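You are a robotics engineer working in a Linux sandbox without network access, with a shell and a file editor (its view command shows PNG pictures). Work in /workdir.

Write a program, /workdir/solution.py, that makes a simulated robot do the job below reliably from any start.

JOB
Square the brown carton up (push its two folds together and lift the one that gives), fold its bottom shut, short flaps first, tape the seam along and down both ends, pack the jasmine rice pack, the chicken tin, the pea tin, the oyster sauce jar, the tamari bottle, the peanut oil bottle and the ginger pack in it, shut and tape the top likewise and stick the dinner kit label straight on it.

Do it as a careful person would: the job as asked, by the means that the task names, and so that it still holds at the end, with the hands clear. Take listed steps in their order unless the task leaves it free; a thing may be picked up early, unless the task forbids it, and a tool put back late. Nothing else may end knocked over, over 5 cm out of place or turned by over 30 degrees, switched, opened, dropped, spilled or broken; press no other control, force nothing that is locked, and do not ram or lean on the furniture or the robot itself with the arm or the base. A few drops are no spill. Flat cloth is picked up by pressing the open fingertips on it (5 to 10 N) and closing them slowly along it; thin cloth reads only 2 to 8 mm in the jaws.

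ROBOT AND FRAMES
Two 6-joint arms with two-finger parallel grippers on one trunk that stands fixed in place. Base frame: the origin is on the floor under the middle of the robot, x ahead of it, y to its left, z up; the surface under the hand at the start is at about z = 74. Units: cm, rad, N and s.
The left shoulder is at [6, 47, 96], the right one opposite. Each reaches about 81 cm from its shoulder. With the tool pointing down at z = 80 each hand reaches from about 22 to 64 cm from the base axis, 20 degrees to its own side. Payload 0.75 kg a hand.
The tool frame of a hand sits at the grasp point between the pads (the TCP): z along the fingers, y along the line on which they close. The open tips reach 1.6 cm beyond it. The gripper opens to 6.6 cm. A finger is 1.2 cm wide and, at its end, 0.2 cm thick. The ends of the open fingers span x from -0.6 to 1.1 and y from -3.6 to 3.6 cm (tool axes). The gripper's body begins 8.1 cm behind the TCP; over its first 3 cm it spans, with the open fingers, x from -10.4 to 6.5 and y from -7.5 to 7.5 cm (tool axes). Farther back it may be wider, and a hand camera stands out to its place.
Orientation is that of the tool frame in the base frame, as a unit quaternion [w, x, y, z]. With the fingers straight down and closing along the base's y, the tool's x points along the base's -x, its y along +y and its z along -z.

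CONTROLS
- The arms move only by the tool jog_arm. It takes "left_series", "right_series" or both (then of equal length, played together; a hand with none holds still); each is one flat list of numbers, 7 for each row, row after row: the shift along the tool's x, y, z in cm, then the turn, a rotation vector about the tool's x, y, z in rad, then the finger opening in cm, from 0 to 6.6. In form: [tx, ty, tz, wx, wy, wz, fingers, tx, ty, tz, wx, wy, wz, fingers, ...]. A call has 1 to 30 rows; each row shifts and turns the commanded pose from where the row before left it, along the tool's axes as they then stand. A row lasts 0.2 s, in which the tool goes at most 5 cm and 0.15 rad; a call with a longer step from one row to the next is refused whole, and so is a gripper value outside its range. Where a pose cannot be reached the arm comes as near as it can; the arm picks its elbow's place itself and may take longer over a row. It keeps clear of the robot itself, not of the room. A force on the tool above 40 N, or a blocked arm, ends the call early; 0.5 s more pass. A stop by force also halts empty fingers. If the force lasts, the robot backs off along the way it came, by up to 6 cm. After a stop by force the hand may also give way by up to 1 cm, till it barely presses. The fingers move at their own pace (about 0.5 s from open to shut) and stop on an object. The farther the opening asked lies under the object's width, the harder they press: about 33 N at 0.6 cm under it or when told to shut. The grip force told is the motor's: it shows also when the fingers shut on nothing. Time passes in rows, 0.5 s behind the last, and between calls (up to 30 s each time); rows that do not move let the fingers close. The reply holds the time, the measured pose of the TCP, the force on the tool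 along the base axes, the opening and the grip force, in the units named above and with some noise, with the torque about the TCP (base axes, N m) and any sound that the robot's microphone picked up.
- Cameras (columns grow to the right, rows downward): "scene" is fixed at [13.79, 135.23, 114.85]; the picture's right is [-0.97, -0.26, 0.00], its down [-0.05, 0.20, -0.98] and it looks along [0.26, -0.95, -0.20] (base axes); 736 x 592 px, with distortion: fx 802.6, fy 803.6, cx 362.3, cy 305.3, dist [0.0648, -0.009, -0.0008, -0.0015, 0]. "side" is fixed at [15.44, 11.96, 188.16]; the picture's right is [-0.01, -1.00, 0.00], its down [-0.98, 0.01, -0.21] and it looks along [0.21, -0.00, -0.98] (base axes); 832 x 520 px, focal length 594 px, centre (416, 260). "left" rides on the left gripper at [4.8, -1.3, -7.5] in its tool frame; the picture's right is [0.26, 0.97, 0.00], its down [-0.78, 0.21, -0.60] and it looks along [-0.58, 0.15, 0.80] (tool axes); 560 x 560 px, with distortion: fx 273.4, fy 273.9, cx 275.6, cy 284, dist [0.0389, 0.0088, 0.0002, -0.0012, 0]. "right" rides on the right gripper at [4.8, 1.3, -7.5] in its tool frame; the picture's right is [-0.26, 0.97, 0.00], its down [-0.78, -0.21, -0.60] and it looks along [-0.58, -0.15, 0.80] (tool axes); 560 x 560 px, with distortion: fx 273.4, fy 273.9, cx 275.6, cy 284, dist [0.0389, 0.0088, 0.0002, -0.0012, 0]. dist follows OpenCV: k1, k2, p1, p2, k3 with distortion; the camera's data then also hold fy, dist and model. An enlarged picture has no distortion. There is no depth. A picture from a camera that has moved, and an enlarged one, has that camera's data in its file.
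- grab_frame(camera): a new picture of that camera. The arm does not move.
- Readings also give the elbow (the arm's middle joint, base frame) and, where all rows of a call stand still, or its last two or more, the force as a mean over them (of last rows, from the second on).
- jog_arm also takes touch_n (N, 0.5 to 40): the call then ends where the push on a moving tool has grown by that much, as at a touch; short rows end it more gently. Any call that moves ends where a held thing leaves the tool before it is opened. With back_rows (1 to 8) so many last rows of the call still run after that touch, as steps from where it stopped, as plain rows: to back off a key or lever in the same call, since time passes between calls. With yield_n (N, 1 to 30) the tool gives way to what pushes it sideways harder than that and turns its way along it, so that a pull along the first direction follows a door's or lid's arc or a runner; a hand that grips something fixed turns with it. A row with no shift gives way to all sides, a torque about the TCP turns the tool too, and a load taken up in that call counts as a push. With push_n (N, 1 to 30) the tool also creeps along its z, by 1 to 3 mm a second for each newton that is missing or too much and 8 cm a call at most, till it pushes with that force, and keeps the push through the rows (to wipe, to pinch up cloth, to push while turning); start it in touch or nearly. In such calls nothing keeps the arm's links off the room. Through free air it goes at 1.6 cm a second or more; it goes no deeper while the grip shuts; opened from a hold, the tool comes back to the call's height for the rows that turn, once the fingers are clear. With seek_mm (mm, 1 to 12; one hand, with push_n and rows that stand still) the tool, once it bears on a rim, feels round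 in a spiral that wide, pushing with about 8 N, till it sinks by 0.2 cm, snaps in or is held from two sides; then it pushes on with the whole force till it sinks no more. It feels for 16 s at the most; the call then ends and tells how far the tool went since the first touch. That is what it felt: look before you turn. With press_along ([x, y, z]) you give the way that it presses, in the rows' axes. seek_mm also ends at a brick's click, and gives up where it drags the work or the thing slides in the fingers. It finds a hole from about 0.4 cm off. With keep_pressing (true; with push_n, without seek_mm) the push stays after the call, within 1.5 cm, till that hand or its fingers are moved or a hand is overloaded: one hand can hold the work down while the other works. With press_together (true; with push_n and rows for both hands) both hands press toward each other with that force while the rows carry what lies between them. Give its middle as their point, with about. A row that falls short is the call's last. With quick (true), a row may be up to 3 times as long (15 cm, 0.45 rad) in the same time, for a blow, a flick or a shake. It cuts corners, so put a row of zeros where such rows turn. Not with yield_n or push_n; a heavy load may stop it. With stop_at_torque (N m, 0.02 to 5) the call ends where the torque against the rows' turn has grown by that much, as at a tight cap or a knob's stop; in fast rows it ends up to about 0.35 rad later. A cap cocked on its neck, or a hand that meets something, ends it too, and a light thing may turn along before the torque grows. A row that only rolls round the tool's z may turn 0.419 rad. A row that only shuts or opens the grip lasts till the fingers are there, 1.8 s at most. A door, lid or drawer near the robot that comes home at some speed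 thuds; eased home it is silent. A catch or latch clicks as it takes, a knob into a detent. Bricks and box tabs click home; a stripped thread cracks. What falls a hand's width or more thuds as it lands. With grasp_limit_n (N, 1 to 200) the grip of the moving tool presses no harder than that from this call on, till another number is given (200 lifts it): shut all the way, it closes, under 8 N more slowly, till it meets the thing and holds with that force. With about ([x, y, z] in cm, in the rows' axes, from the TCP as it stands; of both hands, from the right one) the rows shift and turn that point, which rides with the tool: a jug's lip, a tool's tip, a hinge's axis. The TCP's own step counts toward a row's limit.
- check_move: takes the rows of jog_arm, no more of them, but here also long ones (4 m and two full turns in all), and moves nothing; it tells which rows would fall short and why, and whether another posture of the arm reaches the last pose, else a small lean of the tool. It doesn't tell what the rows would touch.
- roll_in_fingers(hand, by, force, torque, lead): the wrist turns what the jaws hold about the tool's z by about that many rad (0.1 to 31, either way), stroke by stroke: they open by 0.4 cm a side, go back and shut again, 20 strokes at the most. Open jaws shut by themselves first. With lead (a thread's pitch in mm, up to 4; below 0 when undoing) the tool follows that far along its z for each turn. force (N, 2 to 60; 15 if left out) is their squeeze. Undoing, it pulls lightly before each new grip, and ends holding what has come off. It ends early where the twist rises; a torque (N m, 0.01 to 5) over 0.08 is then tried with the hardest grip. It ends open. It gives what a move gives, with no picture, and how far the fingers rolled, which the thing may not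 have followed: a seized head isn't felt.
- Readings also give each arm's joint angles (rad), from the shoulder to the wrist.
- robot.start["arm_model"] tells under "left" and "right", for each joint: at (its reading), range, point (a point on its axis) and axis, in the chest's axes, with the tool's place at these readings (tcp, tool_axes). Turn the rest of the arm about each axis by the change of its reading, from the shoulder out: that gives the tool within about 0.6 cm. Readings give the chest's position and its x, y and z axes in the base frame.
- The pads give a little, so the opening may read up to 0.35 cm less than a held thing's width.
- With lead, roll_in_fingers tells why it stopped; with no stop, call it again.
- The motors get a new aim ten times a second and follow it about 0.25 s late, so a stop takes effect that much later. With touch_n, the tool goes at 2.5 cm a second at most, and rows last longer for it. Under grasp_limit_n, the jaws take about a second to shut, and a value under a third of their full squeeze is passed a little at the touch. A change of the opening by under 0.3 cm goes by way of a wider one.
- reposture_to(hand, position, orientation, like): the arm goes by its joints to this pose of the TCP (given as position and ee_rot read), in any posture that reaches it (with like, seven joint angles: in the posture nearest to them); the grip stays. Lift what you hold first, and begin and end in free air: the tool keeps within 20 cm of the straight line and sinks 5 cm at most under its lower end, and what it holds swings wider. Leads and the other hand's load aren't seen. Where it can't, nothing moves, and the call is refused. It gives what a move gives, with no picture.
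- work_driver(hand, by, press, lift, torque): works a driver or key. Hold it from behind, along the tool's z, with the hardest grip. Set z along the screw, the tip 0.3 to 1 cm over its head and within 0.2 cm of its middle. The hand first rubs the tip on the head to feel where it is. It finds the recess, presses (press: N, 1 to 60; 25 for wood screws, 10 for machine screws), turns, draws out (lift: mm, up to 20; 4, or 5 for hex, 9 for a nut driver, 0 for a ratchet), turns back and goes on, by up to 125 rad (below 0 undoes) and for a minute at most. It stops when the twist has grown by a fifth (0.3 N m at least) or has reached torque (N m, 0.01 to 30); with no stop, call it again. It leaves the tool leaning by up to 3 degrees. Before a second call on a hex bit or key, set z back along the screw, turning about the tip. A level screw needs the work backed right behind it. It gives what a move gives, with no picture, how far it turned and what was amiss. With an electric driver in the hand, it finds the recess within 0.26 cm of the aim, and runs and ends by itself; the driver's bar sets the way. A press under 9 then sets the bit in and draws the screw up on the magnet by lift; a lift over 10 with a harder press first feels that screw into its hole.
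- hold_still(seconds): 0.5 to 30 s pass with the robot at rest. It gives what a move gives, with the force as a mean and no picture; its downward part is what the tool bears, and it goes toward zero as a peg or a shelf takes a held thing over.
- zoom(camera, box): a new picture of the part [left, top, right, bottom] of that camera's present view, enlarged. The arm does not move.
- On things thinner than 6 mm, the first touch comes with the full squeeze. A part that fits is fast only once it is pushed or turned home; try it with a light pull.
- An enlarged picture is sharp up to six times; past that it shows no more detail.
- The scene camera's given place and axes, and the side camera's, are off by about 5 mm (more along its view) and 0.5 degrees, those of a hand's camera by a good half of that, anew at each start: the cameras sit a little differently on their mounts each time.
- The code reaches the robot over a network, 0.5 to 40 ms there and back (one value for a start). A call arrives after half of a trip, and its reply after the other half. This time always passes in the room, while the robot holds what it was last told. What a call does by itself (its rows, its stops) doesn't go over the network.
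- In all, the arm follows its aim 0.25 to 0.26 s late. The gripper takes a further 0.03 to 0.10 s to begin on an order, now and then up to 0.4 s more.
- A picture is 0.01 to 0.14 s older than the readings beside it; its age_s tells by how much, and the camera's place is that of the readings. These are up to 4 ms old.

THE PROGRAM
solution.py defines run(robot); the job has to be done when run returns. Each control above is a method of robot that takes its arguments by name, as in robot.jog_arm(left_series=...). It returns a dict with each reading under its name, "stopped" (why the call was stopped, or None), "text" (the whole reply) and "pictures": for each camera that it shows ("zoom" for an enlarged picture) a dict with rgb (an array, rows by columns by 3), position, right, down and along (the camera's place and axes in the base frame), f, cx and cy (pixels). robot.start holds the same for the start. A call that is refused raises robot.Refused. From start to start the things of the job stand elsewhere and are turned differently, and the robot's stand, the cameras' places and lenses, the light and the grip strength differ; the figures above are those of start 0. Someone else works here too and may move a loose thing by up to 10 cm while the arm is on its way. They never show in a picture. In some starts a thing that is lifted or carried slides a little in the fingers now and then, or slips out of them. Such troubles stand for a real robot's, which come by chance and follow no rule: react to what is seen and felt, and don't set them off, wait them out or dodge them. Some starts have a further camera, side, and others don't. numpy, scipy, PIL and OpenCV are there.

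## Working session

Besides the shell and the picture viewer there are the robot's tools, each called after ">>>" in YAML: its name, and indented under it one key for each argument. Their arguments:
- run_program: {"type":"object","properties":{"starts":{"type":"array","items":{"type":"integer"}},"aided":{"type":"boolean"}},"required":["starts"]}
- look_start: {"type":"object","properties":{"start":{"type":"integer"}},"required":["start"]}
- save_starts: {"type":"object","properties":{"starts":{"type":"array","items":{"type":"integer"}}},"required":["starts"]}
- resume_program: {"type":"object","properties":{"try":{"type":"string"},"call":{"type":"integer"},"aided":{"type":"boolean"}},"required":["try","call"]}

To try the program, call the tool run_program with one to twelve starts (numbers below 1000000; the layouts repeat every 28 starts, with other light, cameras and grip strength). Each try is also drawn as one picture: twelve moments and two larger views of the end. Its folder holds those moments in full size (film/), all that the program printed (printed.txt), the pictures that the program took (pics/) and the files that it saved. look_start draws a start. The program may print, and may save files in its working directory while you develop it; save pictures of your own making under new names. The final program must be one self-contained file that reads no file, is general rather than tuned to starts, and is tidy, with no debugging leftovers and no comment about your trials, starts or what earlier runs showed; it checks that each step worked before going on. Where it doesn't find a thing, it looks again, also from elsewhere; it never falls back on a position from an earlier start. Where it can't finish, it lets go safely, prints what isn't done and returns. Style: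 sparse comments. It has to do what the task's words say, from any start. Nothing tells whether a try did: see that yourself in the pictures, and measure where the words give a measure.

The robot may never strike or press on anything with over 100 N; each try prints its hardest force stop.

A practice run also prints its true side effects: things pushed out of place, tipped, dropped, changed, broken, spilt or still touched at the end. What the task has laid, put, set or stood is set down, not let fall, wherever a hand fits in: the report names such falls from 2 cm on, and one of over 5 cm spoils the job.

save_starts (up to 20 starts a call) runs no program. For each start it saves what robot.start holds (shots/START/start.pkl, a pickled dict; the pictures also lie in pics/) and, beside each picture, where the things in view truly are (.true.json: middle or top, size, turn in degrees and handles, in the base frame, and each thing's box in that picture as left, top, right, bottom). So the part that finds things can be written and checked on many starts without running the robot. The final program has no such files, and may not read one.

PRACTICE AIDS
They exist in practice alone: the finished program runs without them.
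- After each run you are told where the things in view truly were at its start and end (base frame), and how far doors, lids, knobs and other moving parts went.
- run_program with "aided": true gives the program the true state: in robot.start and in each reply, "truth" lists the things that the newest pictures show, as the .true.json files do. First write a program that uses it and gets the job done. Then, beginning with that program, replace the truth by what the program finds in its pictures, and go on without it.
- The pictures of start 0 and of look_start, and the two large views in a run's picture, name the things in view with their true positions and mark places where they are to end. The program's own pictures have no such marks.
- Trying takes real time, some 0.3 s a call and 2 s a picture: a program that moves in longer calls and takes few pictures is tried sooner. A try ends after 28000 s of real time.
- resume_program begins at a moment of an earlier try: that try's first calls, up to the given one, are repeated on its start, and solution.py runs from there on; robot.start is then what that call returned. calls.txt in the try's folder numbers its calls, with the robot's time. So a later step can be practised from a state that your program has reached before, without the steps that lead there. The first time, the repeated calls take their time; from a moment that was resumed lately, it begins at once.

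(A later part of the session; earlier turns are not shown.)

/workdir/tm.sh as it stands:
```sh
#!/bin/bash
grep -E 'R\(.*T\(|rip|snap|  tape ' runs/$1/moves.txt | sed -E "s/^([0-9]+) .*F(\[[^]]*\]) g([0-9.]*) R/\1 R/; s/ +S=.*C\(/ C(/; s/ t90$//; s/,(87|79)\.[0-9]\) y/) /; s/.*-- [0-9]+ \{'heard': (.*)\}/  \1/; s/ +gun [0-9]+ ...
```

```bash
cd /workdir && ./tm.sh 078_start40 | head -48; cat dev/ts.py; python3 dev/ts.py 078
```

```text
254 R(49.1,-28.8,-10.8)T(49.4,-27.5,-11.0)t92 C(43.3,4.5) 146
255 R(49.6,-28.7,7.0)T(49.7,-27.5,6.3)t93 C(43.3,4.5) 146
256 R(8.8,-0.2,4.3)T(9.2,0.8,3.9)t95 C(43.3,4.5) 146
 gauge 0.33  R(8.6,1.0,4.0)T(9.1,1.0,4.0)t95
259 R(8.8,-0.1,3.6)T(9.5,-0.1,3.6)t91 C(43.3,4.5) 146
 gauge 0.46  R(8.9,-0.1,3.8)T(9.5,-0.0,3.6)t91
262 R(14.8,-0.5,-2.3)T(15.0,-0.2,-2.4)t93 C(43.3,4.5) 146  rip
263 R(12.4,-0.7,-3.8)T(12.6,-0.3,-3.9)t92 P2+0.2 C(43.3,4.5) 146
264 R(12.3,-0.7,-3.7)T(12.6,-0.3,-3.8)t92 P4-0.1 C(43.3,4.5) 146
265 R(12.2,-0.7,-3.4)T(12.6,-0.3,-3.8)t92 P6-0.6 C(43.2,4.5) 146  rip
266 R(12.1,-0.7,-2.9)T(12.7,-0.6,-3.5)t92 P6-1.6 C(43.2,4.5) 146 t91
267 R(12.1,-0.5,-1.5)T(12.6,-0.4,-2.0)t92 P6-1.4 C(43.2,4.5) 146 t91  rip
268 R(12.0,-0.4,-0.2)T(12.6,-0.3,-0.8)t92 P6-1.7 C(43.2,4.5) 146 t91
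269 R(14.5,0.1,3.6)T(15.1,0.1,2.9)t92 C(43.2,4.5) 146 t91
270 R(9.2,-0.2,3.6)T(9.9,-0.2,3.4)t90 C(43.2,4.5) 146 t91
 gauge 0.43  R(9.2,-0.3,3.5)T(10.0,-0.1,3.4)t90
273 R(10.1,-0.2,2.5)T(10.9,-0.0,2.5)t91 C(43.2,4.5) 146  rip
274 R(10.2,-0.4,1.4)T(10.8,-0.4,1.5)t91 P3+0.1 C(43.3,4.6) 146
275 R(10.3,-0.4,1.2)T(10.6,-0.5,1.4)t91 P6+0.7 C(43.6,4.6) 146
276 R(10.3,-0.4,1.1)T(10.7,-0.7,1.3)t91 P8+0.5 C(43.6,4.6) 146  rip
277 R(7.6,-0.6,1.1)T(7.9,-0.8,1.4)t90 P8-4.4 C(43.6,4.6) 146  rip
278 R(3.8,-0.4,1.0)T(4.1,-0.8,1.3)t90 P8-2.7 C(43.6,4.6) 146  rip
279 R(-0.4,-0.6,0.9)T(-0.0,-0.9,1.4)t90 P8-3.2 C(43.6,4.6) 146  rip  rip
281 R(-4.7,-0.7,0.9)T(-4.3,-1.1,1.4)t90 P8-2.9 C(43.6,4.6) 146  rip
285 R(-7.6,-0.2,0.9)T(-7.4,-0.7,1.4)t90 P8-2.2 C(43.6,4.6) 146
286 R(-9.7,-0.1,0.8)T(-9.3,-0.5,1.3)t90 P8-1.7 C(43.6,4.6) 146  rip
287 R(-14.2,0.0,2.7)T(-13.8,-0.6,3.4)t91 C(43.6,4.6) 146
288 R(-14.3,-0.1,-0.6)T(-14.1,-0.5,0.4)t90 C(43.6,4.6) 146  rip
289 R(-12.7,-0.2,-1.8)T(-12.5,-0.4,-0.9)t90 P2+1.2 C(43.6,4.6) 146
290 R(-12.6,-0.4,-1.9)T(-12.5,-0.7,-1.1)t90 P4+1.5 C(43.6,4.6) 146
291 R(-12.2,-0.4,-1.4)T(-12.6,-0.8,-1.3)t90 P6+0.2 C(43.6,4.6) 146
292 R(-11.7,-0.2,-0.8)T(-12.7,-0.7,-1.8)t91 P6-1.1 C(43.6,4.6) 146  rip
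293 R(-11.5,-0.1,-1.3)T(-12.5,-0.8,-2.4)t91 P6-0.6 C(43.6,4.6) 146  rip
294 R(-11.2,-0.2,-2.1)T(-12.5,-0.8,-3.9)t90 P6-1.7 C(43.6,4.6) 146  snap
295 R(-17.7,0.1,4.8)T(-20.2,-0.3,5.6)t90 C(43.6,4.6) 146
297 R(49.3,-27.7,7.5)T(47.7,-29.0,6.4)t91 C(43.6,4.6) 146
298 R(49.4,-27.7,-9.8)T(47.8,-28.9,-10.6)t92 C(43.6,4.6) 146
299 R(49.2,-24.9,-16.2)T(48.9,-25.2,-16.2)t11 C(43.6,4.7) 146  tape 316 [1.0, 1.0, 1.0]
544 R(49.2,-29.9,-2.8)T(49.7,-29.0,-3.0)t92 C(43.2,4.4) -33
545 R(49.5,-30.0,14.9)T(49.9,-29.4,14.6)t93 C(43.2,4.4) -33
546 R(8.9,0.1,4.8)T(9.2,0.7,4.8)t96 C(43.2,4.4) -33
 gauge 0.30  R(9.1,0.7,4.9)T(9.2,0.8,4.8)t96
549 R(8.9,-0.1,4.1)T(9.0,0.0,4.0)t92 C(43.2,4.4) -33
 gauge 0.42  R(8.8,-0.1,4.1)T(9.1,0.1,4.0)t92
552 R(14.7,-0.3,-1.8)T(14.5,0.0,-1.7)t93 C(43.1,4.4) -33  rip
553 R(12.7,-0.6,-3.7)T(12.6,-0.2,-3.5)t92 P2+1.5 C(43.1,4.4) -33
554 R(12.6,-0.7,-3.6)T(12.6,-0.3,-3.5)t92 P4+2.5 C(43.1,4.4) -33
"""ts.py RUNGLOB : tape strokes, one line per pass"""
import re,sys,glob
for pat in sys.argv[1:]:
  for d in sorted(glob.glob(f'/workdir/runs/{pat}*')):
    heard={}; out=''
    for l in open(d+'/moves.txt'):
        m=re.match(r"\s+-- (\d+) .*'heard': (.*)",l)
        if m: heard[m[1]]=''.join({'rip':'*','snap':'S'}[w] for w in re.findall(r'\b(rip|snap)\b',m[2]))
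        if l.startswith('  gun') and not out.endswith('G '): out+='\n'+d[-11:].replace('start','').strip('s/')+' '+l.split()[1]+' G '
        if l.startswith('  tape'): out+=' =>'+l.strip()[4:].replace(' ','')[-22:]
        m=re.match(r"(\d+) .* g([\d.]+) R\((.*?)\)T\((.*?)\)t(\d+)( P\d+)?",l)
        if m and (m[6] or heard.get(m[1])): out+=f"{m[4]}t{int(m[5])-90}{heard.get(m[1],'')} "
    print(out.strip()) if out else 0
078_28 254 G 12.7,0.1,-2.0t4* 12.7,0.1,-6.2t3* 12.9,0.4,-6.9t3 12.9,1.2,-5.0t3 12.7,1.3,-4.6t2 12.8,1.1,-4.0t1 12.7,1.1,-2.7t1* 
078_28 268 G 12.5,0.4,-1.5t3 12.6,0.1,-3.0t2 12.8,-0.2,-4.2t1 12.8,-0.8,-5.5t-1* 14.2,-0.8,-4.7t-4 13.7,-0.5,-2.2t-5
078_33 267 G 12.8,-0.4,-3.4t2* 12.7,-0.5,-3.3t2 12.6,-0.3,-3.2t2 12.6,-0.4,-3.3t1 12.6,-0.6,-2.8t1 12.6,-0.3,-0.8t1* 
078_33 281 G 9.8,-0.2,1.4t1* 9.8,-0.3,1.3t1 9.8,-0.5,1.4t1 7.9,-0.6,1.3t0* 3.4,-0.4,1.4t0* -0.7,-0.4,1.4t0* -4.8,-0.5,1.4t0* -8.2,-0.1,1.4t1* -9.9,-0.1,1.4t0* -12.6,-0.4,-2.3t0* -12.5,-0.6,-2.8t0 -12.5,-0.6,-2.8t0 -12.6,-0.8,-2.8t2 -12.5,-0.6,-3.7t1 -12.5,-0.7,-4.8t1* -20.2,-0.1,4.4t0S  =>325[1.0,1.0,1.0]
078_33 552 G 12.5,-0.4,-3.0t1* 12.5,-0.4,-3.2t1 12.5,-0.7,-3.3t1 12.5,-0.4,-3.2t0 12.5,-0.6,-3.2t0 12.4,-0.4,-2.2t0 
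078_33 566 G 12.4,-0.1,-3.2t0 12.4,-0.5,-3.9t0* 12.4,-0.3,-3.9t0 12.5,-0.1,-3.7t0 12.6,0.0,-3.3t-1 12.6,0.4,-1.5t-1* 8.6,0.1,3.6t1* 
078_33 577 G 9.3,-0.1,1.4t1* 9.1,-0.3,1.4t0 8.9,-0.4,1.4t0 8.2,-0.6,1.3t0 3.2,-0.2,1.4t0* -0.8,-0.1,1.4t0* -5.0,-0.5,1.4t0* -7.8,-0.1,1.4t0* -9.6,-0.0,1.4t0* -12.7,-0.1,-2.0t2* -12.7,-0.2,-1.9t2 -12.7,-0.3,-2.2t2 -12.7,-0.1,-2.8t1 -12.7,-0.2,-3.6t1 -12.6,-0.4,-5.0t1* -20.4,0.4,5.0t1S  =>624[1.0,1.0,1.0]
078_39 215 G 12.7,-0.1,-4.7t0 12.6,-0.1,-4.5t1* 12.5,-0.2,-4.5t1 12.6,-0.3,-4.5t0 12.6,-0.1,-3.5t0* 12.6,-0.2,-2.2t0 
078_39 229 G 11.1,-0.4,1.3t0* 11.1,-0.3,1.4t0 11.1,-0.4,1.4t0 8.8,-0.5,1.3t-1* 4.5,-0.1,1.3t0* 0.5,-0.1,1.3t0* -4.0,-0.3,1.4t0** -7.4,0.1,1.4t0* -9.0,0.2,1.4t1* -12.6,0.1,-1.0t1* -12.5,0.2,-1.0t0 -12.7,0.4,-2.2t1* -12.6,0.5,-2.4t2 -12.6,0.5,-3.5t2 -12.5,0.5,-4.5t1 -22.5,0.6,6.2t2S  =>272[1.0,1.0,0.78]
078_39 500 G 12.6,0.2,-0.6t4* 12.5,-0.7,-5.0t1* 12.6,-0.3,-5.3t2 12.7,-0.0,-4.8t4 12.5,0.2,-4.5t4 12.5,0.3,-4.4t4 12.7,0.7,-1.5t6* 7.9,0.4,1.4t4** 
078_39 522 G 7.7,0.1,1.4t3* 4.9,-1.1,1.3t-1 2.5,-1.9,1.0t-6* 0.9,-1.1,0.8t-3* -3.2,-1.0,1.0t-3* -5.2,-0.7,1.0t-2* -11.6,-0.9,0.4t-1* -12.3,-0.5,-0.7t0*S -12.6,-0.3,-0.8t1 -14.0,0.2,-6.3t4 -13.3,0.3,-5.5t5 -12.9,0.3,-5.3t5 -13.0,0.4,-5.8t5 -13.2,0.6,-6.7t4 -13.1,0.8,-6.8t5 -13.9,1.1,-5.6t4 -12.8,0.9,-5.9t4 -12.4,0.9,-5.3t4 -12.6,1.2,-5.9t5 -12.6,1.0,-6.5t4 -12.8,1.4,-6.4t5 -13.6,-0.3,-5.2t5 -12.7,-0.4,-5.9t4 -12.5,-0.3,-5.3t5 -12.4,-0.2,-5.6t5 -12.6,-0.1,-6.3t5 -12.8,0.2,-6.5t6  =>579[1.0,1.0,0.33]
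078_39 599 G 12.6,-0.7,-3.3t0* 12.6,-0.6,-3.5t0 12.6,-0.6,-3.5t0 12.6,-0.5,-3.5t0 12.7,-0.6,-3.0t0 12.6,-0.6,-1.5t0* 
078_39 613 G 10.0,-0.4,1.3t0* 9.8,-0.3,1.4t0 9.8,-0.4,1.4t0 7.9,-0.5,1.4t-1* 3.4,-0.4,1.3t-1* -1.0,-0.2,1.4t-1* -5.0,-0.4,1.3t-1* -7.9,0.2,1.3t0* -10.0,-0.1,1.3t-1* -12.6,-0.5,-2.3t1* -12.7,-0.7,-2.5t1 -12.8,-0.6,-2.6t1 -12.6,-0.7,-2.8t1 -12.6,-0.8,-3.7t1* -12.6,-0.8,-4.7t1 -19.2,0.9,4.8t2S  =>657[1.0,1.0,1.0]
078_40 258 G 12.6,-0.3,-3.9t2* 12.6,-0.3,-3.8t2 12.6,-0.3,-3.8t2 12.7,-0.6,-3.5t2* 12.6,-0.4,-2.0t2 12.6,-0.3,-0.8t2* 
078_40 272 G 10.8,-0.4,1.5t1* 10.6,-0.5,1.4t1 10.7,-0.7,1.3t1 7.9,-0.8,1.4t0* 4.1,-0.8,1.3t0* -0.0,-0.9,1.4t0* -4.3,-1.1,1.4t0* -7.4,-0.7,1.4t0* -9.3,-0.5,1.3t0 -13.8,-0.6,3.4t1* -12.5,-0.4,-0.9t0* -12.5,-0.7,-1.1t0 -12.6,-0.8,-1.3t0 -12.7,-0.7,-1.8t1 -12.5,-0.8,-2.4t1* -12.5,-0.8,-3.9t0* -20.2,-0.3,5.6t0S  =>316[1.0,1.0,1.0]
078_40 548 G 12.6,-0.2,-3.5t2* 12.6,-0.3,-3.5t2 12.6,-0.3,-3.6t2 12.6,-0.2,-3.5t1 12.5,0.0,-2.0t1 12.6,0.2,-0.8t2* 
078_40 562 G 10.3,-0.4,1.4t0* 10.3,-0.4,1.4t0 10.2,-0.3,1.3t0 7.8,-0.9,1.4t-1* 3.6,-0.7,1.4t-1* -0.3,-0.5,1.4t-1* -4.7,-0.7,1.4t-1* -7.5,-0.9,1.3t0* -9.8,-0.3,1.4t0* -12.6,-0.8,-1.1t1* -12.6,-0.6,-1.6t1 -12.7,-0.8,-1.8t1* -12.5,-0.8,-1.7t1 -12.7,-0.7,-2.9t0 -12.8,-0.7,-4.1t0* -18.5,0.4,5.4t1S  =>607[1.0,1.0,1.0]
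078_44 305 G 12.7,-0.4,-3.9t1* 12.7,-0.4,-3.8t1 12.7,-0.6,-3.8t1 12.6,-0.4,-3.5t0 12.7,-0.5,-3.4t0 12.6,-0.3,-1.9t0 14.9,0.4,2.5t1* 9.0,0.5,3.8t1* 
078_44 319 G 12.7,0.0,-4.1t1* 12.6,-0.0,-3.9t1 12.6,0.0,-4.0t1 12.7,0.2,-3.9t1 12.6,0.0,-3.1t1* 12.8,0.5,-1.4t1* 
078_44 330 G 10.7,-0.3,1.4t0* 10.2,-0.4,1.4t0 10.3,-0.4,1.3t0 7.9,-0.5,1.4t-1* 3.5,-0.2,1.4t0* -0.5,-0.4,1.4t-1** -4.5,-0.7,1.4t-1* -7.3,-0.4,1.3t-1* -9.2,-0.2,1.3t0* -12.5,-0.8,-1.8t-1* -12.6,-0.7,-1.9t0 -12.5,-0.9,-2.0t-1 -12.4,-0.7,-2.0t0 -12.4,-0.9,-3.0t0 -12.4,-0.9,-4.6t0* -18.7,-0.1,5.1t1S  =>374[1.0,1.0,1.0]
078_44 621 G 12.5,-0.6,-3.9t0* 12.5,-0.6,-4.1t0 12.6,-0.6,-4.1t0 12.6,-0.7,-4.1t0 12.6,-0.8,-3.3t0* 12.5,-0.6,-1.7t0* 
078_44 635 G 10.4,-0.4,1.4t0* 10.2,-0.3,1.3t0 10.4,-0.5,1.3t0 8.0,-0.5,1.4t-1* 3.6,-0.1,1.3t-1* -0.5,-0.1,1.3t-1* -4.6,-0.3,1.3t-1* -7.6,0.4,1.4t0* -9.4,0.2,1.4t0* -12.6,-0.2,-1.4t1* -12.7,-0.2,-1.5t1 -12.7,-0.5,-1.9t1* -12.7,-0.5,-2.3t1 -12.6,-0.5,-3.2t1 -12.6,-0.7,-4.3t1* -18.4,1.0,5.1t2S  =>679[1.0,1.0,1.0]
078_48 239 G 12.8,-0.1,-4.6t2* 12.8,-0.2,-4.6t2 12.7,0.0,-4.6t2 12.7,-0.2,-4.1t1 12.6,-0.2,-2.8t1* 12.7,-0.0,-1.7t2* 
078_48 253 G 11.2,-0.0,1.4t1* 11.2,-0.0,1.4t1 11.1,-0.2,1.4t1 8.9,-0.3,1.3t0* 4.8,-0.4,1.3t0* 0.7,-0.6,1.4t0* -3.5,-0.6,1.4t0* -6.5,-0.0,1.4t0* -8.7,-0.2,1.4t0* -12.6,-0.5,-1.4t0* -12.5,-0.6,-2.0t0 -12.5,-0.9,-2.0t0 -12.4,-0.9,-2.0t0 -12.5,-0.5,-2.8t0 -12.6,-0.5,-3.7t0* -18.2,0.9,4.7t0S  =>297[1.0,1.0,1.0]
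078_48 524 G 12.5,-0.4,-3.5t2* 12.5,-0.7,-3.8t1 12.6,-0.4,-3.8t2 12.7,-0.5,-3.8t1 12.6,-0.3,-2.8t1 12.6,0.1,-1.1t1* 
078_48 538 G 9.6,-0.2,1.4t1* 9.6,-0.3,1.3t1 9.5,-0.3,1.4t0 7.3,-0.3,1.4t0* 2.8,-0.4,1.4t0* -1.1,-0.2,1.3t0* -5.4,-0.3,1.3t0** -8.2,0.0,1.4t0* -10.2,0.1,1.3t0* -12.5,-0.2,-2.3t-1* -12.6,-0.3,-2.7t0 -12.6,-0.4,-2.7t0 -12.5,-0.5,-2.5t0 -12.5,-0.4,-4.0t-1* -12.4,-0.5,-5.0t-1 -18.9,0.6,4.6t1S  =>582[1.0,0.89,1.0]
078_49 241 G 12.7,-0.5,-4.2t2* 12.7,-0.3,-4.1t2 12.8,-0.2,-4.0t2 12.7,-0.3,-4.0t1 12.6,-0.3,-4.0t0 12.7,-0.3,-2.4t1* 
078_49 255 G 11.0,0.5,1.4t4* 10.9,0.3,1.4t4 10.9,0.4,1.4t4 9.6,0.1,1.4t2 4.9,-0.4,1.3t0** 0.8,-0.2,1.3t0* -3.7,-0.4,1.4t0* -6.8,-0.1,1.3t0* -8.8,-0.2,1.3t0* -12.6,-0.8,-2.8t0* -12.6,-1.0,-2.9t0 -12.6,-1.0,-2.9t0 -12.6,-1.2,-3.4t2 -12.6,-1.0,-4.7t3* -12.6,-1.0,-6.2t4 -23.0,-0.9,4.8t-3S  =>299[1.0,1.0,1.0]
078_49 530 G 12.4,-0.6,-3.6t2* 12.5,-0.7,-3.8t2 12.4,-0.7,-3.9t2* 12.5,-0.8,-4.0t1 12.5,-0.5,-3.8t1* 12.5,-0.5,-2.4t1 9.4,0.1,3.5t2* 
078_49 544 G 9.9,-0.0,1.4t1 9.8,-0.3,1.3t1 9.8,-0.4,1.4t0 7.8,-0.7,1.3t-1* 3.1,-0.3,1.3t0* -1.1,-0.3,1.3t0* -5.1,-0.3,1.4t0* -8.0,0.2,1.4t-1* -9.9,0.1,1.4t-1* -12.8,-0.4,-2.2t0* -12.8,-0.7,-3.4t0 -12.7,-0.6,-3.3t0 -12.8,-0.8,-3.2t0 -12.7,-0.7,-3.9t0* -12.8,-0.9,-5.0t-1 -19.7,0.4,3.9t0S  =>588[1.0,1.0,1.0]
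078_50 266 G 12.7,-0.3,-3.9t1* 12.6,-0.4,-3.8t1 12.7,-0.2,-3.7t1 12.8,-0.2,-3.9t0 12.7,-0.1,-2.6t1* 12.8,-0.1,-1.7t1* 
078_50 280 G 11.0,-0.0,1.3t-1* 10.9,-0.3,1.3t-1 10.9,-0.1,1.3t-1 8.9,-0.2,1.4t-1* 4.4,-0.4,1.4t-1* 0.1,-0.5,1.3t-1* -4.2,-0.5,1.4t-1** -6.9,0.2,1.4t-1* -9.6,0.1,1.4t-1* -12.3,-0.4,-1.5t0* -12.4,-0.3,-2.1t0 -12.4,-0.4,-2.2t0 -12.5,-0.5,-2.3t0 -12.5,-0.6,-3.6t0 -12.5,-0.6,-4.5t0* -18.7,0.1,5.3t1S  =>324[1.0,1.0,1.0]
078_50 549 G 12.5,-0.2,-4.0t2* 12.5,-0.3,-3.9t2 12.5,-0.5,-4.1t2 12.5,-0.4,-4.0t2 12.5,-0.2,-3.5t2* 12.6,-0.3,-2.4t1 
078_50 563 G 11.0,0.0,1.4t0* 10.9,0.0,1.3t0 10.9,0.2,1.3t0 9.2,0.1,1.3t0* 4.8,0.0,1.4t0* 0.5,0.3,1.4t0* -3.9,0.3,1.3t0** -6.9,0.3,1.3t-1* -9.0,0.7,1.4t-1 -13.4,0.8,2.3t-1* -12.7,-0.1,-2.7t-2* -12.6,-0.0,-2.7t-1 -12.7,-0.4,-3.0t-1 -12.7,-0.5,-2.9t-1 -12.7,-0.2,-3.8t-1* -12.7,-0.3,-5.2t-1 -18.7,1.5,3.7t1S  =>607[1.0,1.0,1.0]
078_51 255 G 12.6,-0.5,-3.9t1* 12.6,-0.4,-4.1t1 12.6,-0.3,-3.7t1 12.6,-0.3,-3.7t0 12.8,-0.0,-3.7t0* 12.6,-0.1,-1.6t0 
078_51 269 G 10.2,-0.3,1.4t0 10.2,-0.3,1.4t-1* 10.2,-0.2,1.4t-1 8.0,-0.2,1.3t-1* 3.8,-0.4,1.3t-1* -0.1,-0.6,1.4t-1* -4.2,-0.9,1.4t-1* -7.5,-0.4,1.3t-1* -9.5,-0.4,1.3t-1* -12.4,-0.7,-2.4t0 -12.4,-0.9,-2.3t0* -12.6,-0.9,-2.5t1 -12.4,-1.0,-2.9t1 -12.4,-1.5,-4.2t0* -12.4,-1.6,-5.1t0 -19.9,-0.0,4.7t1S  =>313[1.0,1.0,1.0]
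078_51 543 G 12.6,-0.4,-3.2t1* 12.6,-0.4,-3.4t1 12.6,-0.5,-3.3t0 12.6,-0.6,-3.6t0 12.6,-0.6,-3.5t0 12.6,-0.5,-2.5t0 
078_51 557 G 12.6,0.2,-3.4t1 12.6,0.2,-3.3t1 12.6,0.0,-3.7t1 12.7,0.2,-3.8t1 12.6,0.2,-3.1t0 12.6,-0.1,-1.7t1* 
078_51 568 G 12.6,-1.1,-3.2t1 12.5,-1.3,-3.3t1 12.5,-1.3,-3.4t1 12.6,-1.4,-3.5t1 12.6,-1.3,-3.0t1 12.6,-1.5,-1.8t0 
078_51 579 G 9.7,-0.0,1.4t-1* 9.7,-0.1,1.3t-1 9.5,-0.1,1.4t-1 7.0,-0.3,1.3t-1* 2.6,0.3,1.4t-1* -1.5,0.2,1.4t-1* -5.6,-0.3,1.3t-1** -8.5,0.4,1.4t-1* -10.7,0.3,1.2t-1 -12.7,0.3,-2.6t-1* -12.6,0.2,-2.4t0 -12.6,0.2,-2.5t0 -12.6,-0.0,-3.2t-1 -12.5,-0.1,-4.1t-1* -12.6,-0.2,-4.9t-1 -19.7,1.4,4.9t2S  =>624[1.0,0.89,1.0]
078_53 261 G 10.4,-0.2,1.4t0* 10.3,-0.3,1.4t0 10.1,-0.2,1.4t0 7.7,-0.2,1.3t-1* 3.6,-0.2,1.3t-1* -0.4,-0.1,1.3t-1* -4.3,-0.6,1.4t-1* -7.2,-0.6,1.3t-1* -9.7,0.1,1.3t0* -12.4,-0.4,-1.4t-1* -12.5,-0.4,-1.8t-1* -12.5,-0.6,-2.1t-1 -12.5,-0.6,-2.0t0 -12.4,-0.5,-2.9t0 -12.5,-0.8,-4.7t-1* -20.4,0.3,6.0t1S  =>319[1.0,0.89,1.0]
078_53 557 G  =>616[1.0,0.78,1.0]
078_54 241 G 12.7,0.1,-1.9t4* 12.9,0.5,-4.4t3S* 12.9,0.4,-5.7t3 12.9,0.7,-5.6t3 12.9,1.0,-5.7t2 12.9,0.9,-5.6t1 12.9,1.3,-3.5t2* 9.1,2.2,1.7t8* 
078_54 255 G 9.5,0.9,1.5t6* 9.6,0.6,1.5t6 8.1,-0.1,1.3t5* 5.7,-0.9,1.2t1 2.0,-0.8,0.9t-1* -1.6,-0.9,0.9t0* -5.6,-1.0,0.8t0* -8.8,-1.2,-0.5t0* -12.2,-1.1,-0.5t0 -12.5,-0.8,-0.8t1S -12.4,-0.4,-5.4t3 -12.3,-0.5,-4.9t3 -12.2,-0.2,-4.8t4 -12.2,-0.1,-5.0t5 -12.2,-0.1,-6.4t4 -12.2,-0.0,-8.1t4 -12.2,0.3,-4.9t3 -12.3,0.4,-5.0t4 -12.1,0.2,-4.8t4* -12.3,0.5,-5.8t5 -12.3,0.5,-7.1t5 -12.1,0.6,-8.1t5 -24.0,0.1,5.6t2S  =>305[1.0,1.0,0.33]
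078_54 328 G 12.8,-0.1,-4.0t1* 12.6,-0.2,-3.9t1 12.8,-0.1,-4.0t1 12.7,-0.2,-3.9t0 12.7,-0.2,-2.9t1* 12.7,-0.2,-1.8t1* 
078_54 342 G 11.3,0.9,1.4t4* 12.7,-0.5,-2.0t-1* 12.7,-0.8,-3.5t-1 12.8,-0.9,-4.5t-2* 13.6,-1.1,-3.9t-3 13.0,-1.1,-1.8t-4 -0.6,-11.0,-3.8t12 -3.1,-10.9,-4.8t6 -3.9,-11.1,-5.3t3 -7.3,-10.2,0.5t-1 -7.0,-10.6,0.4t-1 -6.8,-11.3,0.2t-1 -6.7,-11.4,0.2t-1 -6.4,-11.4,0.2t0 -6.3,-11.6,0.2t1 -7.5,-11.4,0.1t-2 -7.3,-12.2,-0.3t-2 -7.0,-13.0,-0.4t-3 -6.6,-13.0,-0.4t-1 -6.3,-12.8,-0.8t-1 -6.1,-12.9,-0.7t1 -8.3,-13.2,-0.7t-2 -8.0,-13.9,-0.9t-1 -7.8,-14.2,-0.8t-1 -7.2,-14.5,-0.6t-1 -7.2,-14.7,-1.3t0 -6.8,-14.8,-1.5t1
```

```bash
cd /workdir && sed -n '/# m3/,/FAIL/p' runs/078_start41/moves.txt | sed -E 's/[a-z_]+:[0-9]+ //g' | cut -c1-250 | head -50; echo; sed -n '/# m3/,/# m4/p' runs/078_start40/moves.txt | sed -E 's/[a-z_]+:[0-9]+ //g' | cut -c1-250; grep -c "did not open" runs/07[3468]_*/log.txt | grep -v ':0'
```

```text
# m3 call 193 t 288 real 487 lay the carton ready
194 290.2 | l (45.6,30.5,79.6) e(0.1,-0.2,0.1) F[-8, 0, 3] g0.0  S=2
195 292.0 | r (46.0,-12.0,80.0) e(0.0,0.1,0.4) F[-8, -5, 3] g0.0  S=2
196 293.8 | l (45.6,30.7,75.6) e(0.1,0.1,0.2) F[-15, 4, 15] g0.0 P2+0.3 | r (45.9,-12.0,75.6) e(-0.1,0.2,0.0) F[-4, -5, 4] g0.0 P2+2.7  S=2
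197 295.3 | r (45.7,-9.7,76.3) e(-0.1,0.1,0.3) F[-10, -6, 3] g0.0  S=2
198 296.5 | l (45.5,29.7,76.1) e(-0.2,-1.0,0.5) F[-7, 2, 1] g0.0 P8-7.0 | r (45.8,-8.3,76.9) e(-0.1,1.5,1.1) F[-6, -6, 2] g0.0 P8-7.0  S=2
199 297.8 | l (44.9,27.9,76.9) e(-0.7,-2.8,1.2) F[-6, 0, 1] g0.0 P20-18.6 | r (45.5,-6.0,79.6) e(-0.3,3.6,1.7) F[0, 0, -5] g0.0 P20-21.3  S=2
200 299.0 | l (44.9,27.9,76.9) e(-0.8,-2.8,1.2) F[-6, 1, 1] g0.0 P20-18.6 | r (45.3,-5.4,81.3) e(-0.5,3.7,1.3) F[0, 0, -6] g0.0 P20-22.0  S=2
201 300.9 | l (45.5,29.3,76.3) e(-0.2,-1.5,0.7) F[-3, 0, 2] g0.0 P8-9.0 | r (45.2,-5.4,84.6) e(-0.6,1.5,-0.2) F[-1, 0, -4] g0.0 P8-9.1  S=2
202 302.7 | l (45.7,29.6,76.2) e(0.1,-1.1,0.6) F[2, 0, 0] g0.0 P6-7.2 | r (45.3,-2.8,88.1) e(-0.4,1.2,0.2) F[-10, -10, -1] g0.0 P6-6.7  S=2
203 305.2 | l (45.5,26.2,76.2) e(-0.2,-0.8,0.4) F[-8, 2, 5] g0.0 P4-4.6 | r (45.2,2.8,91.5) e(-0.4,0.6,-0.1) F[-13, -12, -2] g0.0 P4-3.5  S=2
204 307.0 | r (46.1,-16.8,97.3) e(0.0,0.0,-0.2) F[10, 5, 0] g0.0  S=2
205 308.8 | l (45.6,30.7,76.4) e(0.0,-0.5,0.5) F[9, -3, 0] g0.0  S=2
206 310.1 | l (45.6,31.1,87.9) e(-0.0,-0.1,0.0) F[-1, -1, -6] g0.0  S=2
207 312.1 | l (33.8,41.6,107.7) e(-0.0,-0.4,0.1) F[7, -1, 3] g6.61  S=2
208 313.6 | r (38.0,-7.5,107.2) e(-0.1,-0.1,-0.3) F[8, 7, 3] g6.57  S=2
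  measure 210 sup 0.44/119 at(45.4,13.2) y93 S2 [0, 0, 0, 0]  |  S=2
  RETRY 210 the carton did not open [('open_up', 1423)]
212 318.2 | r (33.8,-42.0,107.6) e(-0.0,-0.0,0.0) F[7, 0, 2] g6.57  S=2
213 320.6 | l (44.4,34.4,79.4) e(-0.3,-0.0,-0.0) F[2, 0, 4] g0.0  S=2
  RETRY 213 the right hand cannot work at [46.  6. 91.] [('open_up', 1406)]
215 321.9 | l (44.4,34.4,79.3) e(-0.3,-0.0,-0.2) F[-1, 0, 4] g0.98  S=2
216 323.7 | l (44.6,37.0,87.3) e(-0.0,-0.2,-0.3) F[-1, -1, -6] g0.98  S=2
217 325.6 | l (33.8,42.3,107.7) e(-0.0,0.3,0.1) F[4, 0, -2] g6.57  S=2
218 328.0 | l (44.6,34.5,79.6) e(-0.1,0.0,0.2) F[2, 0, 4] g0.0  S=2
  RETRY 218 the right hand cannot work at [46.  6. 91.] [('open_up', 1406)]
220 329.0 | l (44.5,34.6,79.3) e(-0.2,0.1,-0.1) F[-2, -1, 4] g1.0  S=2
221 330.8 | l (44.7,37.1,87.3) e(0.1,-0.2,-0.2) F[-1, -1, -6] g1.0  S=2
222 332.7 | l (33.9,41.9,107.5) e(0.1,-0.1,-0.1) F[7, 0, 2] g6.62  S=2
223 335.1 | l (44.4,34.4,79.6) e(-0.3,-0.1,0.2) F[-1, 0, 3] g0.02  S=2
  RETRY 223 the right hand cannot work at [46.  6. 91.] [('open_up', 1406)]
225 336.4 | l (44.4,34.4,79.4) e(-0.3,-0.1,0.0) F[-3, 0, 4] g1.0  S=2
226 338.2 | l (44.6,37.2,87.5) e(0.0,0.0,-0.1) F[1, -1, -5] g1.0  S=2
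227 340.1 | l (34.3,41.4,107.4) e(0.5,-0.6,-0.2) F[7, 0, 2] g6.6  S=2
228 342.5 | l (44.5,34.6,79.3) e(-0.2,0.1,-0.2) F[0, -1, 4] g0.0  S=2
FAIL 3 open the carton Trouble('the right hand cannot work at [46.  6. 91.]') [('attempt', 1952), ('open_up', 1406), ('reach', 612), ('require', 21)]

# m3 call 160 t 232 real 397 lay the carton ready
161 234.8 | l (45.6,17.0,79.4) e(0.0,0.0,0.0) F[-8, 4, 2] g0.0  S=2 C(46.3,3.0,74.2) y-89 t0
162 238.3 | r (45.9,-26.0,79.4) e(-0.1,-0.2,-0.2) F[3, 1, 3] g0.02  S=2 C(46.3,3.0,74.2) y-89 t0
163 240.0 | l (45.4,17.0,75.4) e(-0.2,-0.0,-0.1) F[-9, 6, 9] g0.0 P2-0.6 | r (45.7,-26.1,75.4) e(-0.4,-0.3,-0.2) F[-4, -3, 10] g0.02 P2-1.0  S=2 C(46.3,3.0,74.2) y-89 t0
164 241.6 | r (45.6,-23.5,75.5) e(-0.0,-0.1,-0.1) F[-8, -4, 4] g0.02  S=2 C(46.4,4.1,74.2) y-90 t0
165 242.7 | l (45.6,16.8,75.5) e(0.2,-0.2,0.2) F[3, 10, 2] g0.0 P8-2.7 | r (46.0,-23.5,75.6) e(0.3,-0.1,0.1) F[-4, -13, 3] g0.02 P8-1.7  S=2 C(46.4,4.3,74.2) y-90 t0
166 244.0 | l (45.4,16.7,75.7) e(0.0,-0.3,0.3) F[-3, 26, 3] g0.0 P20-6.0 | r (46.2,-23.2,77.9) e(0.6,0.1,0.3) F[-3, -27, -2] g0.02 P20-5.6  S=10 C(46.4,4.2,74.2) y-89 t0
167 245.2 | l (45.5,16.6,75.8) e(0.1,-0.4,0.4) F[-3, 23, 2] g0.0 P20-6.9 | r (46.4,-22.6,80.4) e(0.8,0.2,0.7) F[-2, -23, 0] g0.02 P20-8.3  S=20 C(46.5,4.1,74.3) y-89 t0
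168 247.1 | l (45.5,16.6,75.6) e(0.1,-0.4,0.2) F[1, 9, 0] g0.0 P8-5.3 | r (45.9,-20.5,84.5) e(0.3,0.0,0.0) F[-1, -9, -2] g0.02 P8-3.9  S=36 C(46.5,4.0,74.2) y-89 t0
169 249.1 | l (45.5,16.7,75.5) e(0.1,-0.3,0.2) F[1, 6, 3] g0.0 P6-4.1 | r (45.8,-17.6,87.6) e(0.2,0.1,-0.1) F[1, -4, -2] g0.02 P6-2.3  S=51 C(46.5,4.0,74.2) y-89 t0
170 251.8 | l (45.1,12.8,75.6) e(-0.3,-0.4,0.1) F[-8, 7, 3] g0.0 P4-3.2 | r (45.4,-10.7,91.5) e(-0.0,0.4,-0.1) F[-9, -10, 2] g0.02 P4-3.2  S=93 C(46.2,-0.2,74.4) y-88 t1
171 253.5 | r (45.9,-30.3,97.5) e(-0.2,-0.2,-0.4) F[10, 4, 0] g0.02  S=30 C(46.0,-0.4,74.3) y-88 t0
172 255.4 | l (45.0,17.5,75.3) e(-0.4,-0.0,-0.3) F[7, -6, -4] g0.0  S=30 C(46.0,-0.4,74.2) y-88 t0
173 256.7 | l (45.1,17.6,87.4) e(-0.3,0.2,-0.3) F[-2, 1, -4] g0.0  S=30 C(46.0,-0.4,74.2) y-88 t0
174 259.1 | l (33.8,41.9,107.5) e(0.0,-0.1,-0.1) F[6, -1, 3] g6.6  S=30 C(46.0,-0.4,74.2) y-88 t0
175 260.8 | r (45.0,-23.0,107.2) e(0.1,-0.1,-0.3) F[-1, 0, -6] g6.59  S=30 C(46.0,-0.4,74.2) y-88 t0
  measure 177 sup 0.47/143 at(45.7,-6.5) y92 S31 [0, 0, 0, 0] err(-0.5,0.7,-0.0)0 |  S=30
# m4 call 178 t 263 real 450 open the carton
runs/073_start13/log.txt:1
runs/074_start12/log.txt:1
runs/074_start13/log.txt:1
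runs/078_start41/log.txt:1
```

```bash
cd /workdir && for r in 073_start13 074_start12 074_start13 078_start53 078_start39 078_start54; do echo $r; sed -n '/# m3/,/# m4/p' runs/$r/moves.txt | grep -E ' P(2|8)[-+]|RETRY|open_up:[0-9]+ move:[0-9]+ move.*\| r ' | sed -E 's/[a-z_]+:[0-9]+ //g; s/ g0\.[0-9]+//g' | cut -c1-200 | awk '/ P2[-+]/{c=4} c>0{print; c--} /RETRY/{print}'; done
```

```text
073_start13
175 257.2 | l (45.8,30.8,75.7) e(0.1,0.2,0.2) F[-17, 5, 19] P2-1.6 | r (46.7,-12.2,75.6) e(0.2,0.0,-0.0) F[0, -1, 4] P2+0.4  S=2 C(45.5,17.8,74.2) y-88 t0
177 260.1 | l (45.6,29.9,76.1) e(-0.2,-0.9,0.4) F[-7, 2, 1] P8-5.9 | r (46.6,-8.5,76.5) e(-0.1,1.4,0.8) F[-6, -4, 2] P8-6.3  S=2 C(45.5,18.3,74.3) y-88 t0
180 264.5 | l (45.7,29.4,76.3) e(-0.1,-1.3,0.6) F[-1, 1, 2] P8-8.6 | r (46.1,-5.7,84.3) e(-0.5,1.2,-0.4) F[0, 0, -5] P8-8.7  S=2 C(45.3,16.5,74.2) y-86 t0
  RETRY 189 the carton did not open [('open_up', 1358)]
  RETRY 189 the carton did not open [('open_up', 1358)]
194 290.1 | l (45.4,30.2,75.7) e(0.1,0.1,0.2) F[-10, 5, 16] P2+0.5 | r (46.5,-12.8,75.2) e(-0.1,-0.2,-0.4) F[-7, -5, 3] P2-1.5  S=2 C(45.3,17.3,74.2) y-88 t0
196 293.0 | l (45.5,30.1,76.0) e(0.1,-0.2,0.3) F[-8, 9, 1] P8-2.9 | r (47.0,-10.2,75.7) e(0.6,0.0,0.4) F[-9, -16, 4] P8-1.4  S=2 C(45.4,18.5,74.2) y-87 t0
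199 297.6 | l (45.6,30.0,76.1) e(0.2,-0.2,0.4) F[-2, 9, 1] P8-4.9 | r (47.0,-7.3,84.6) e(0.7,0.1,0.2) F[0, -10, -1] P8-3.4  S=37 C(45.8,18.3,74.3) y-86 t1
074_start12
163 234.5 | l (45.7,16.9,75.4) e(-0.1,0.0,-0.0) F[-14, 9, 13] P2-0.5 | r (46.0,-26.5,75.3) e(-0.2,-0.5,-0.3) F[-8, -4, 12] P2-5.5  S=2 C(46.5,2.8,74.2) y-90 t0
165 237.1 | l (45.8,16.7,75.6) e(0.1,-0.2,0.2) F[-3, 10, 3] P8-1.8 | r (46.4,-23.5,75.4) e(0.4,0.1,-0.0) F[-9, -11, 2] P8-1.8  S=2 C(46.5,4.0,74.3) y-89 t1
168 241.6 | l (46.1,16.9,75.7) e(0.3,0.0,0.3) F[-3, 15, 6] P8-3.5 | r (47.0,-21.9,84.2) e(1.1,-1.2,-0.3) F[-2, -18, -1] P8+1.9  S=2 C(46.8,4.5,76.8) y-89 t14
170 247.3 | l (46.0,16.7,75.7) e(0.3,-0.1,0.3) F[0, 10, 3] P8-2.7 | r (46.1,-23.4,76.0) e(0.1,0.2,0.1) F[2, -5, 2] P8-4.3  S=2 C(46.6,4.1,74.5) y-90 t2
  RETRY 177 the carton did not open [('open_up', 1362)]
182 269.2 | l (45.5,17.0,75.5) e(-0.0,-0.1,0.0) F[-8, 4, 12] P2+0.7 | r (46.2,-25.9,75.3) e(0.1,-0.2,-0.3) F[-3, -3, 3] P2-2.5  S=2 C(46.1,3.1,74.2) y-89 t0
184 271.8 | l (45.6,17.0,75.5) e(0.1,0.0,0.0) F[-8, 13, 4] P8-0.9 | r (46.6,-23.2,75.5) e(0.4,0.1,0.1) F[-7, -14, 4] P8-1.2  S=2 C(46.1,4.3,74.2) y-89 t0
187 276.2 | l (45.9,16.8,75.8) e(0.4,-0.2,0.3) F[-2, 10, 2] P8-4.0 | r (46.6,-20.4,84.5) e(0.5,0.0,-0.0) F[-2, -9, -2] P8-3.5  S=36 C(46.5,4.0,74.2) y-88 t0
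074_start13
175 256.8 | l (45.7,30.7,75.7) e(0.2,0.2,0.2) F[-17, 6, 19] P2-1.9 | r (46.6,-12.3,75.5) e(0.1,0.1,-0.1) F[-1, -1, 4] P2+0.7  S=2 C(45.3,17.5,74.2) y-88 t0
177 259.6 | l (45.6,30.1,75.9) e(-0.1,-0.5,0.2) F[-7, 2, 1] P8-5.0 | r (46.6,-8.8,76.1) e(0.0,1.1,0.6) F[-6, -6, 3] P8-5.9  S=2 C(45.2,18.4,74.3) y-87 t1
180 264.2 | l (45.5,29.4,76.2) e(-0.2,-1.3,0.6) F[-1, 0, 1] P8-8.1 | r (45.9,-5.8,84.1) e(-0.6,1.3,-0.5) F[0, 1, -5] P8-8.6  S=2 C(45.1,16.3,74.2) y-86 t0
  RETRY 189 the carton did not open [('open_up', 1362)]
  RETRY 189 the carton did not open [('open_up', 1362)]
194 289.2 | l (44.3,27.8,75.6) e(-0.3,0.1,0.2) F[-20, 10, 25] P2-1.0 | r (47.4,-15.2,75.3) e(-0.0,-0.1,-0.3) F[-6, -3, 3] P2-0.9  S=2 C(45.2,14.4,74.2) y-86 t0
196 291.9 | l (44.2,27.6,75.6) e(-0.1,-0.2,0.0) F[5, 9, -2] P8-3.5 | r (47.9,-12.6,75.9) e(0.7,0.1,0.4) F[-4, -14, 3] P8-0.5  S=2 C(45.2,15.9,74.2) y-85 t0
199 296.4 | l (43.9,27.4,75.8) e(-0.4,-0.4,0.1) F[2, 7, -1] P8-6.2 | r (47.7,-9.6,84.5) e(0.7,0.1,0.0) F[0, -9, -2] P8-3.5  S=36 C(45.2,15.7,74.2) y-83 t0
078_start53
166 276.7 | l (45.9,17.6,75.5) e(-0.2,-0.2,0.0) F[-9, 5, 9] P2-1.1 | r (46.2,-25.4,75.4) e(-0.3,-0.5,-0.2) F[-8, -5, 14] P2-2.9  S=2 C(46.4,4.7,74.2) y-89 t0
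168 279.4 | l (45.9,17.6,75.6) e(0.0,-0.1,0.1) F[-6, 13, 2] P8-1.3 | r (46.5,-22.7,75.7) e(0.4,-0.1,0.1) F[-8, -15, 3] P8-0.5  S=2 C(46.5,5.7,74.2) y-89 t0
171 283.8 | l (46.1,17.4,75.7) e(0.1,-0.3,0.2) F[-1, 10, 0] P8-3.8 | r (46.6,-19.8,84.8) e(0.5,-0.1,0.2) F[-1, -11, -1] P8-3.3  S=37 C(46.6,5.4,74.2) y-88 t0
078_start39
120 186.7 | l (46.7,27.7,75.4) e(0.2,0.1,-0.0) F[-8, 2, 8] P2-1.3 | r (45.9,-15.5,75.6) e(-0.1,-0.4,-0.0) F[-1, -2, 9] P2+0.1  S=2 C(46.6,14.0,74.2) y-91 t0
122 189.4 | l (46.8,27.8,75.6) e(0.1,0.0,0.2) F[-7, 11, 3] P8-1.7 | r (46.3,-12.5,76.0) e(0.4,0.2,0.3) F[-8, -15, 4] P8-1.7  S=2 C(46.8,15.4,74.2) y-91 t0
125 193.8 | l (46.8,27.8,75.8) e(0.1,0.0,0.3) F[-4, 10, 1] P8-3.0 | r (46.6,-9.7,84.5) e(0.6,0.1,-0.2) F[0, -10, -2] P8-2.9  S=36 C(47.1,15.3,74.3) y-90 t0
078_start54
147 216.7 | l (47.2,31.1,75.4) e(0.1,0.3,0.0) F[-13, 3, 14] P2-1.4 | r (45.8,-12.1,75.4) e(-0.0,-0.1,-0.2) F[-7, -8, 9] P2-2.6  S=2 C(46.6,17.3,74.2) y-92 t0
149 219.4 | l (47.3,31.1,75.5) e(0.1,0.0,0.1) F[-8, 9, 3] P8-2.2 | r (46.2,-9.3,75.8) e(0.4,0.3,0.3) F[-7, -13, 4] P8-1.4  S=2 C(46.8,18.9,74.2) y-92 t0
152 223.9 | l (47.3,31.1,75.6) e(0.1,0.0,0.2) F[-5, 9, 2] P8-3.6 | r (46.4,-6.6,84.2) e(0.5,0.1,-0.4) F[-1, -11, -3] P8-3.5  S=34 C(47.0,18.8,74.2) y-90 t0
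```

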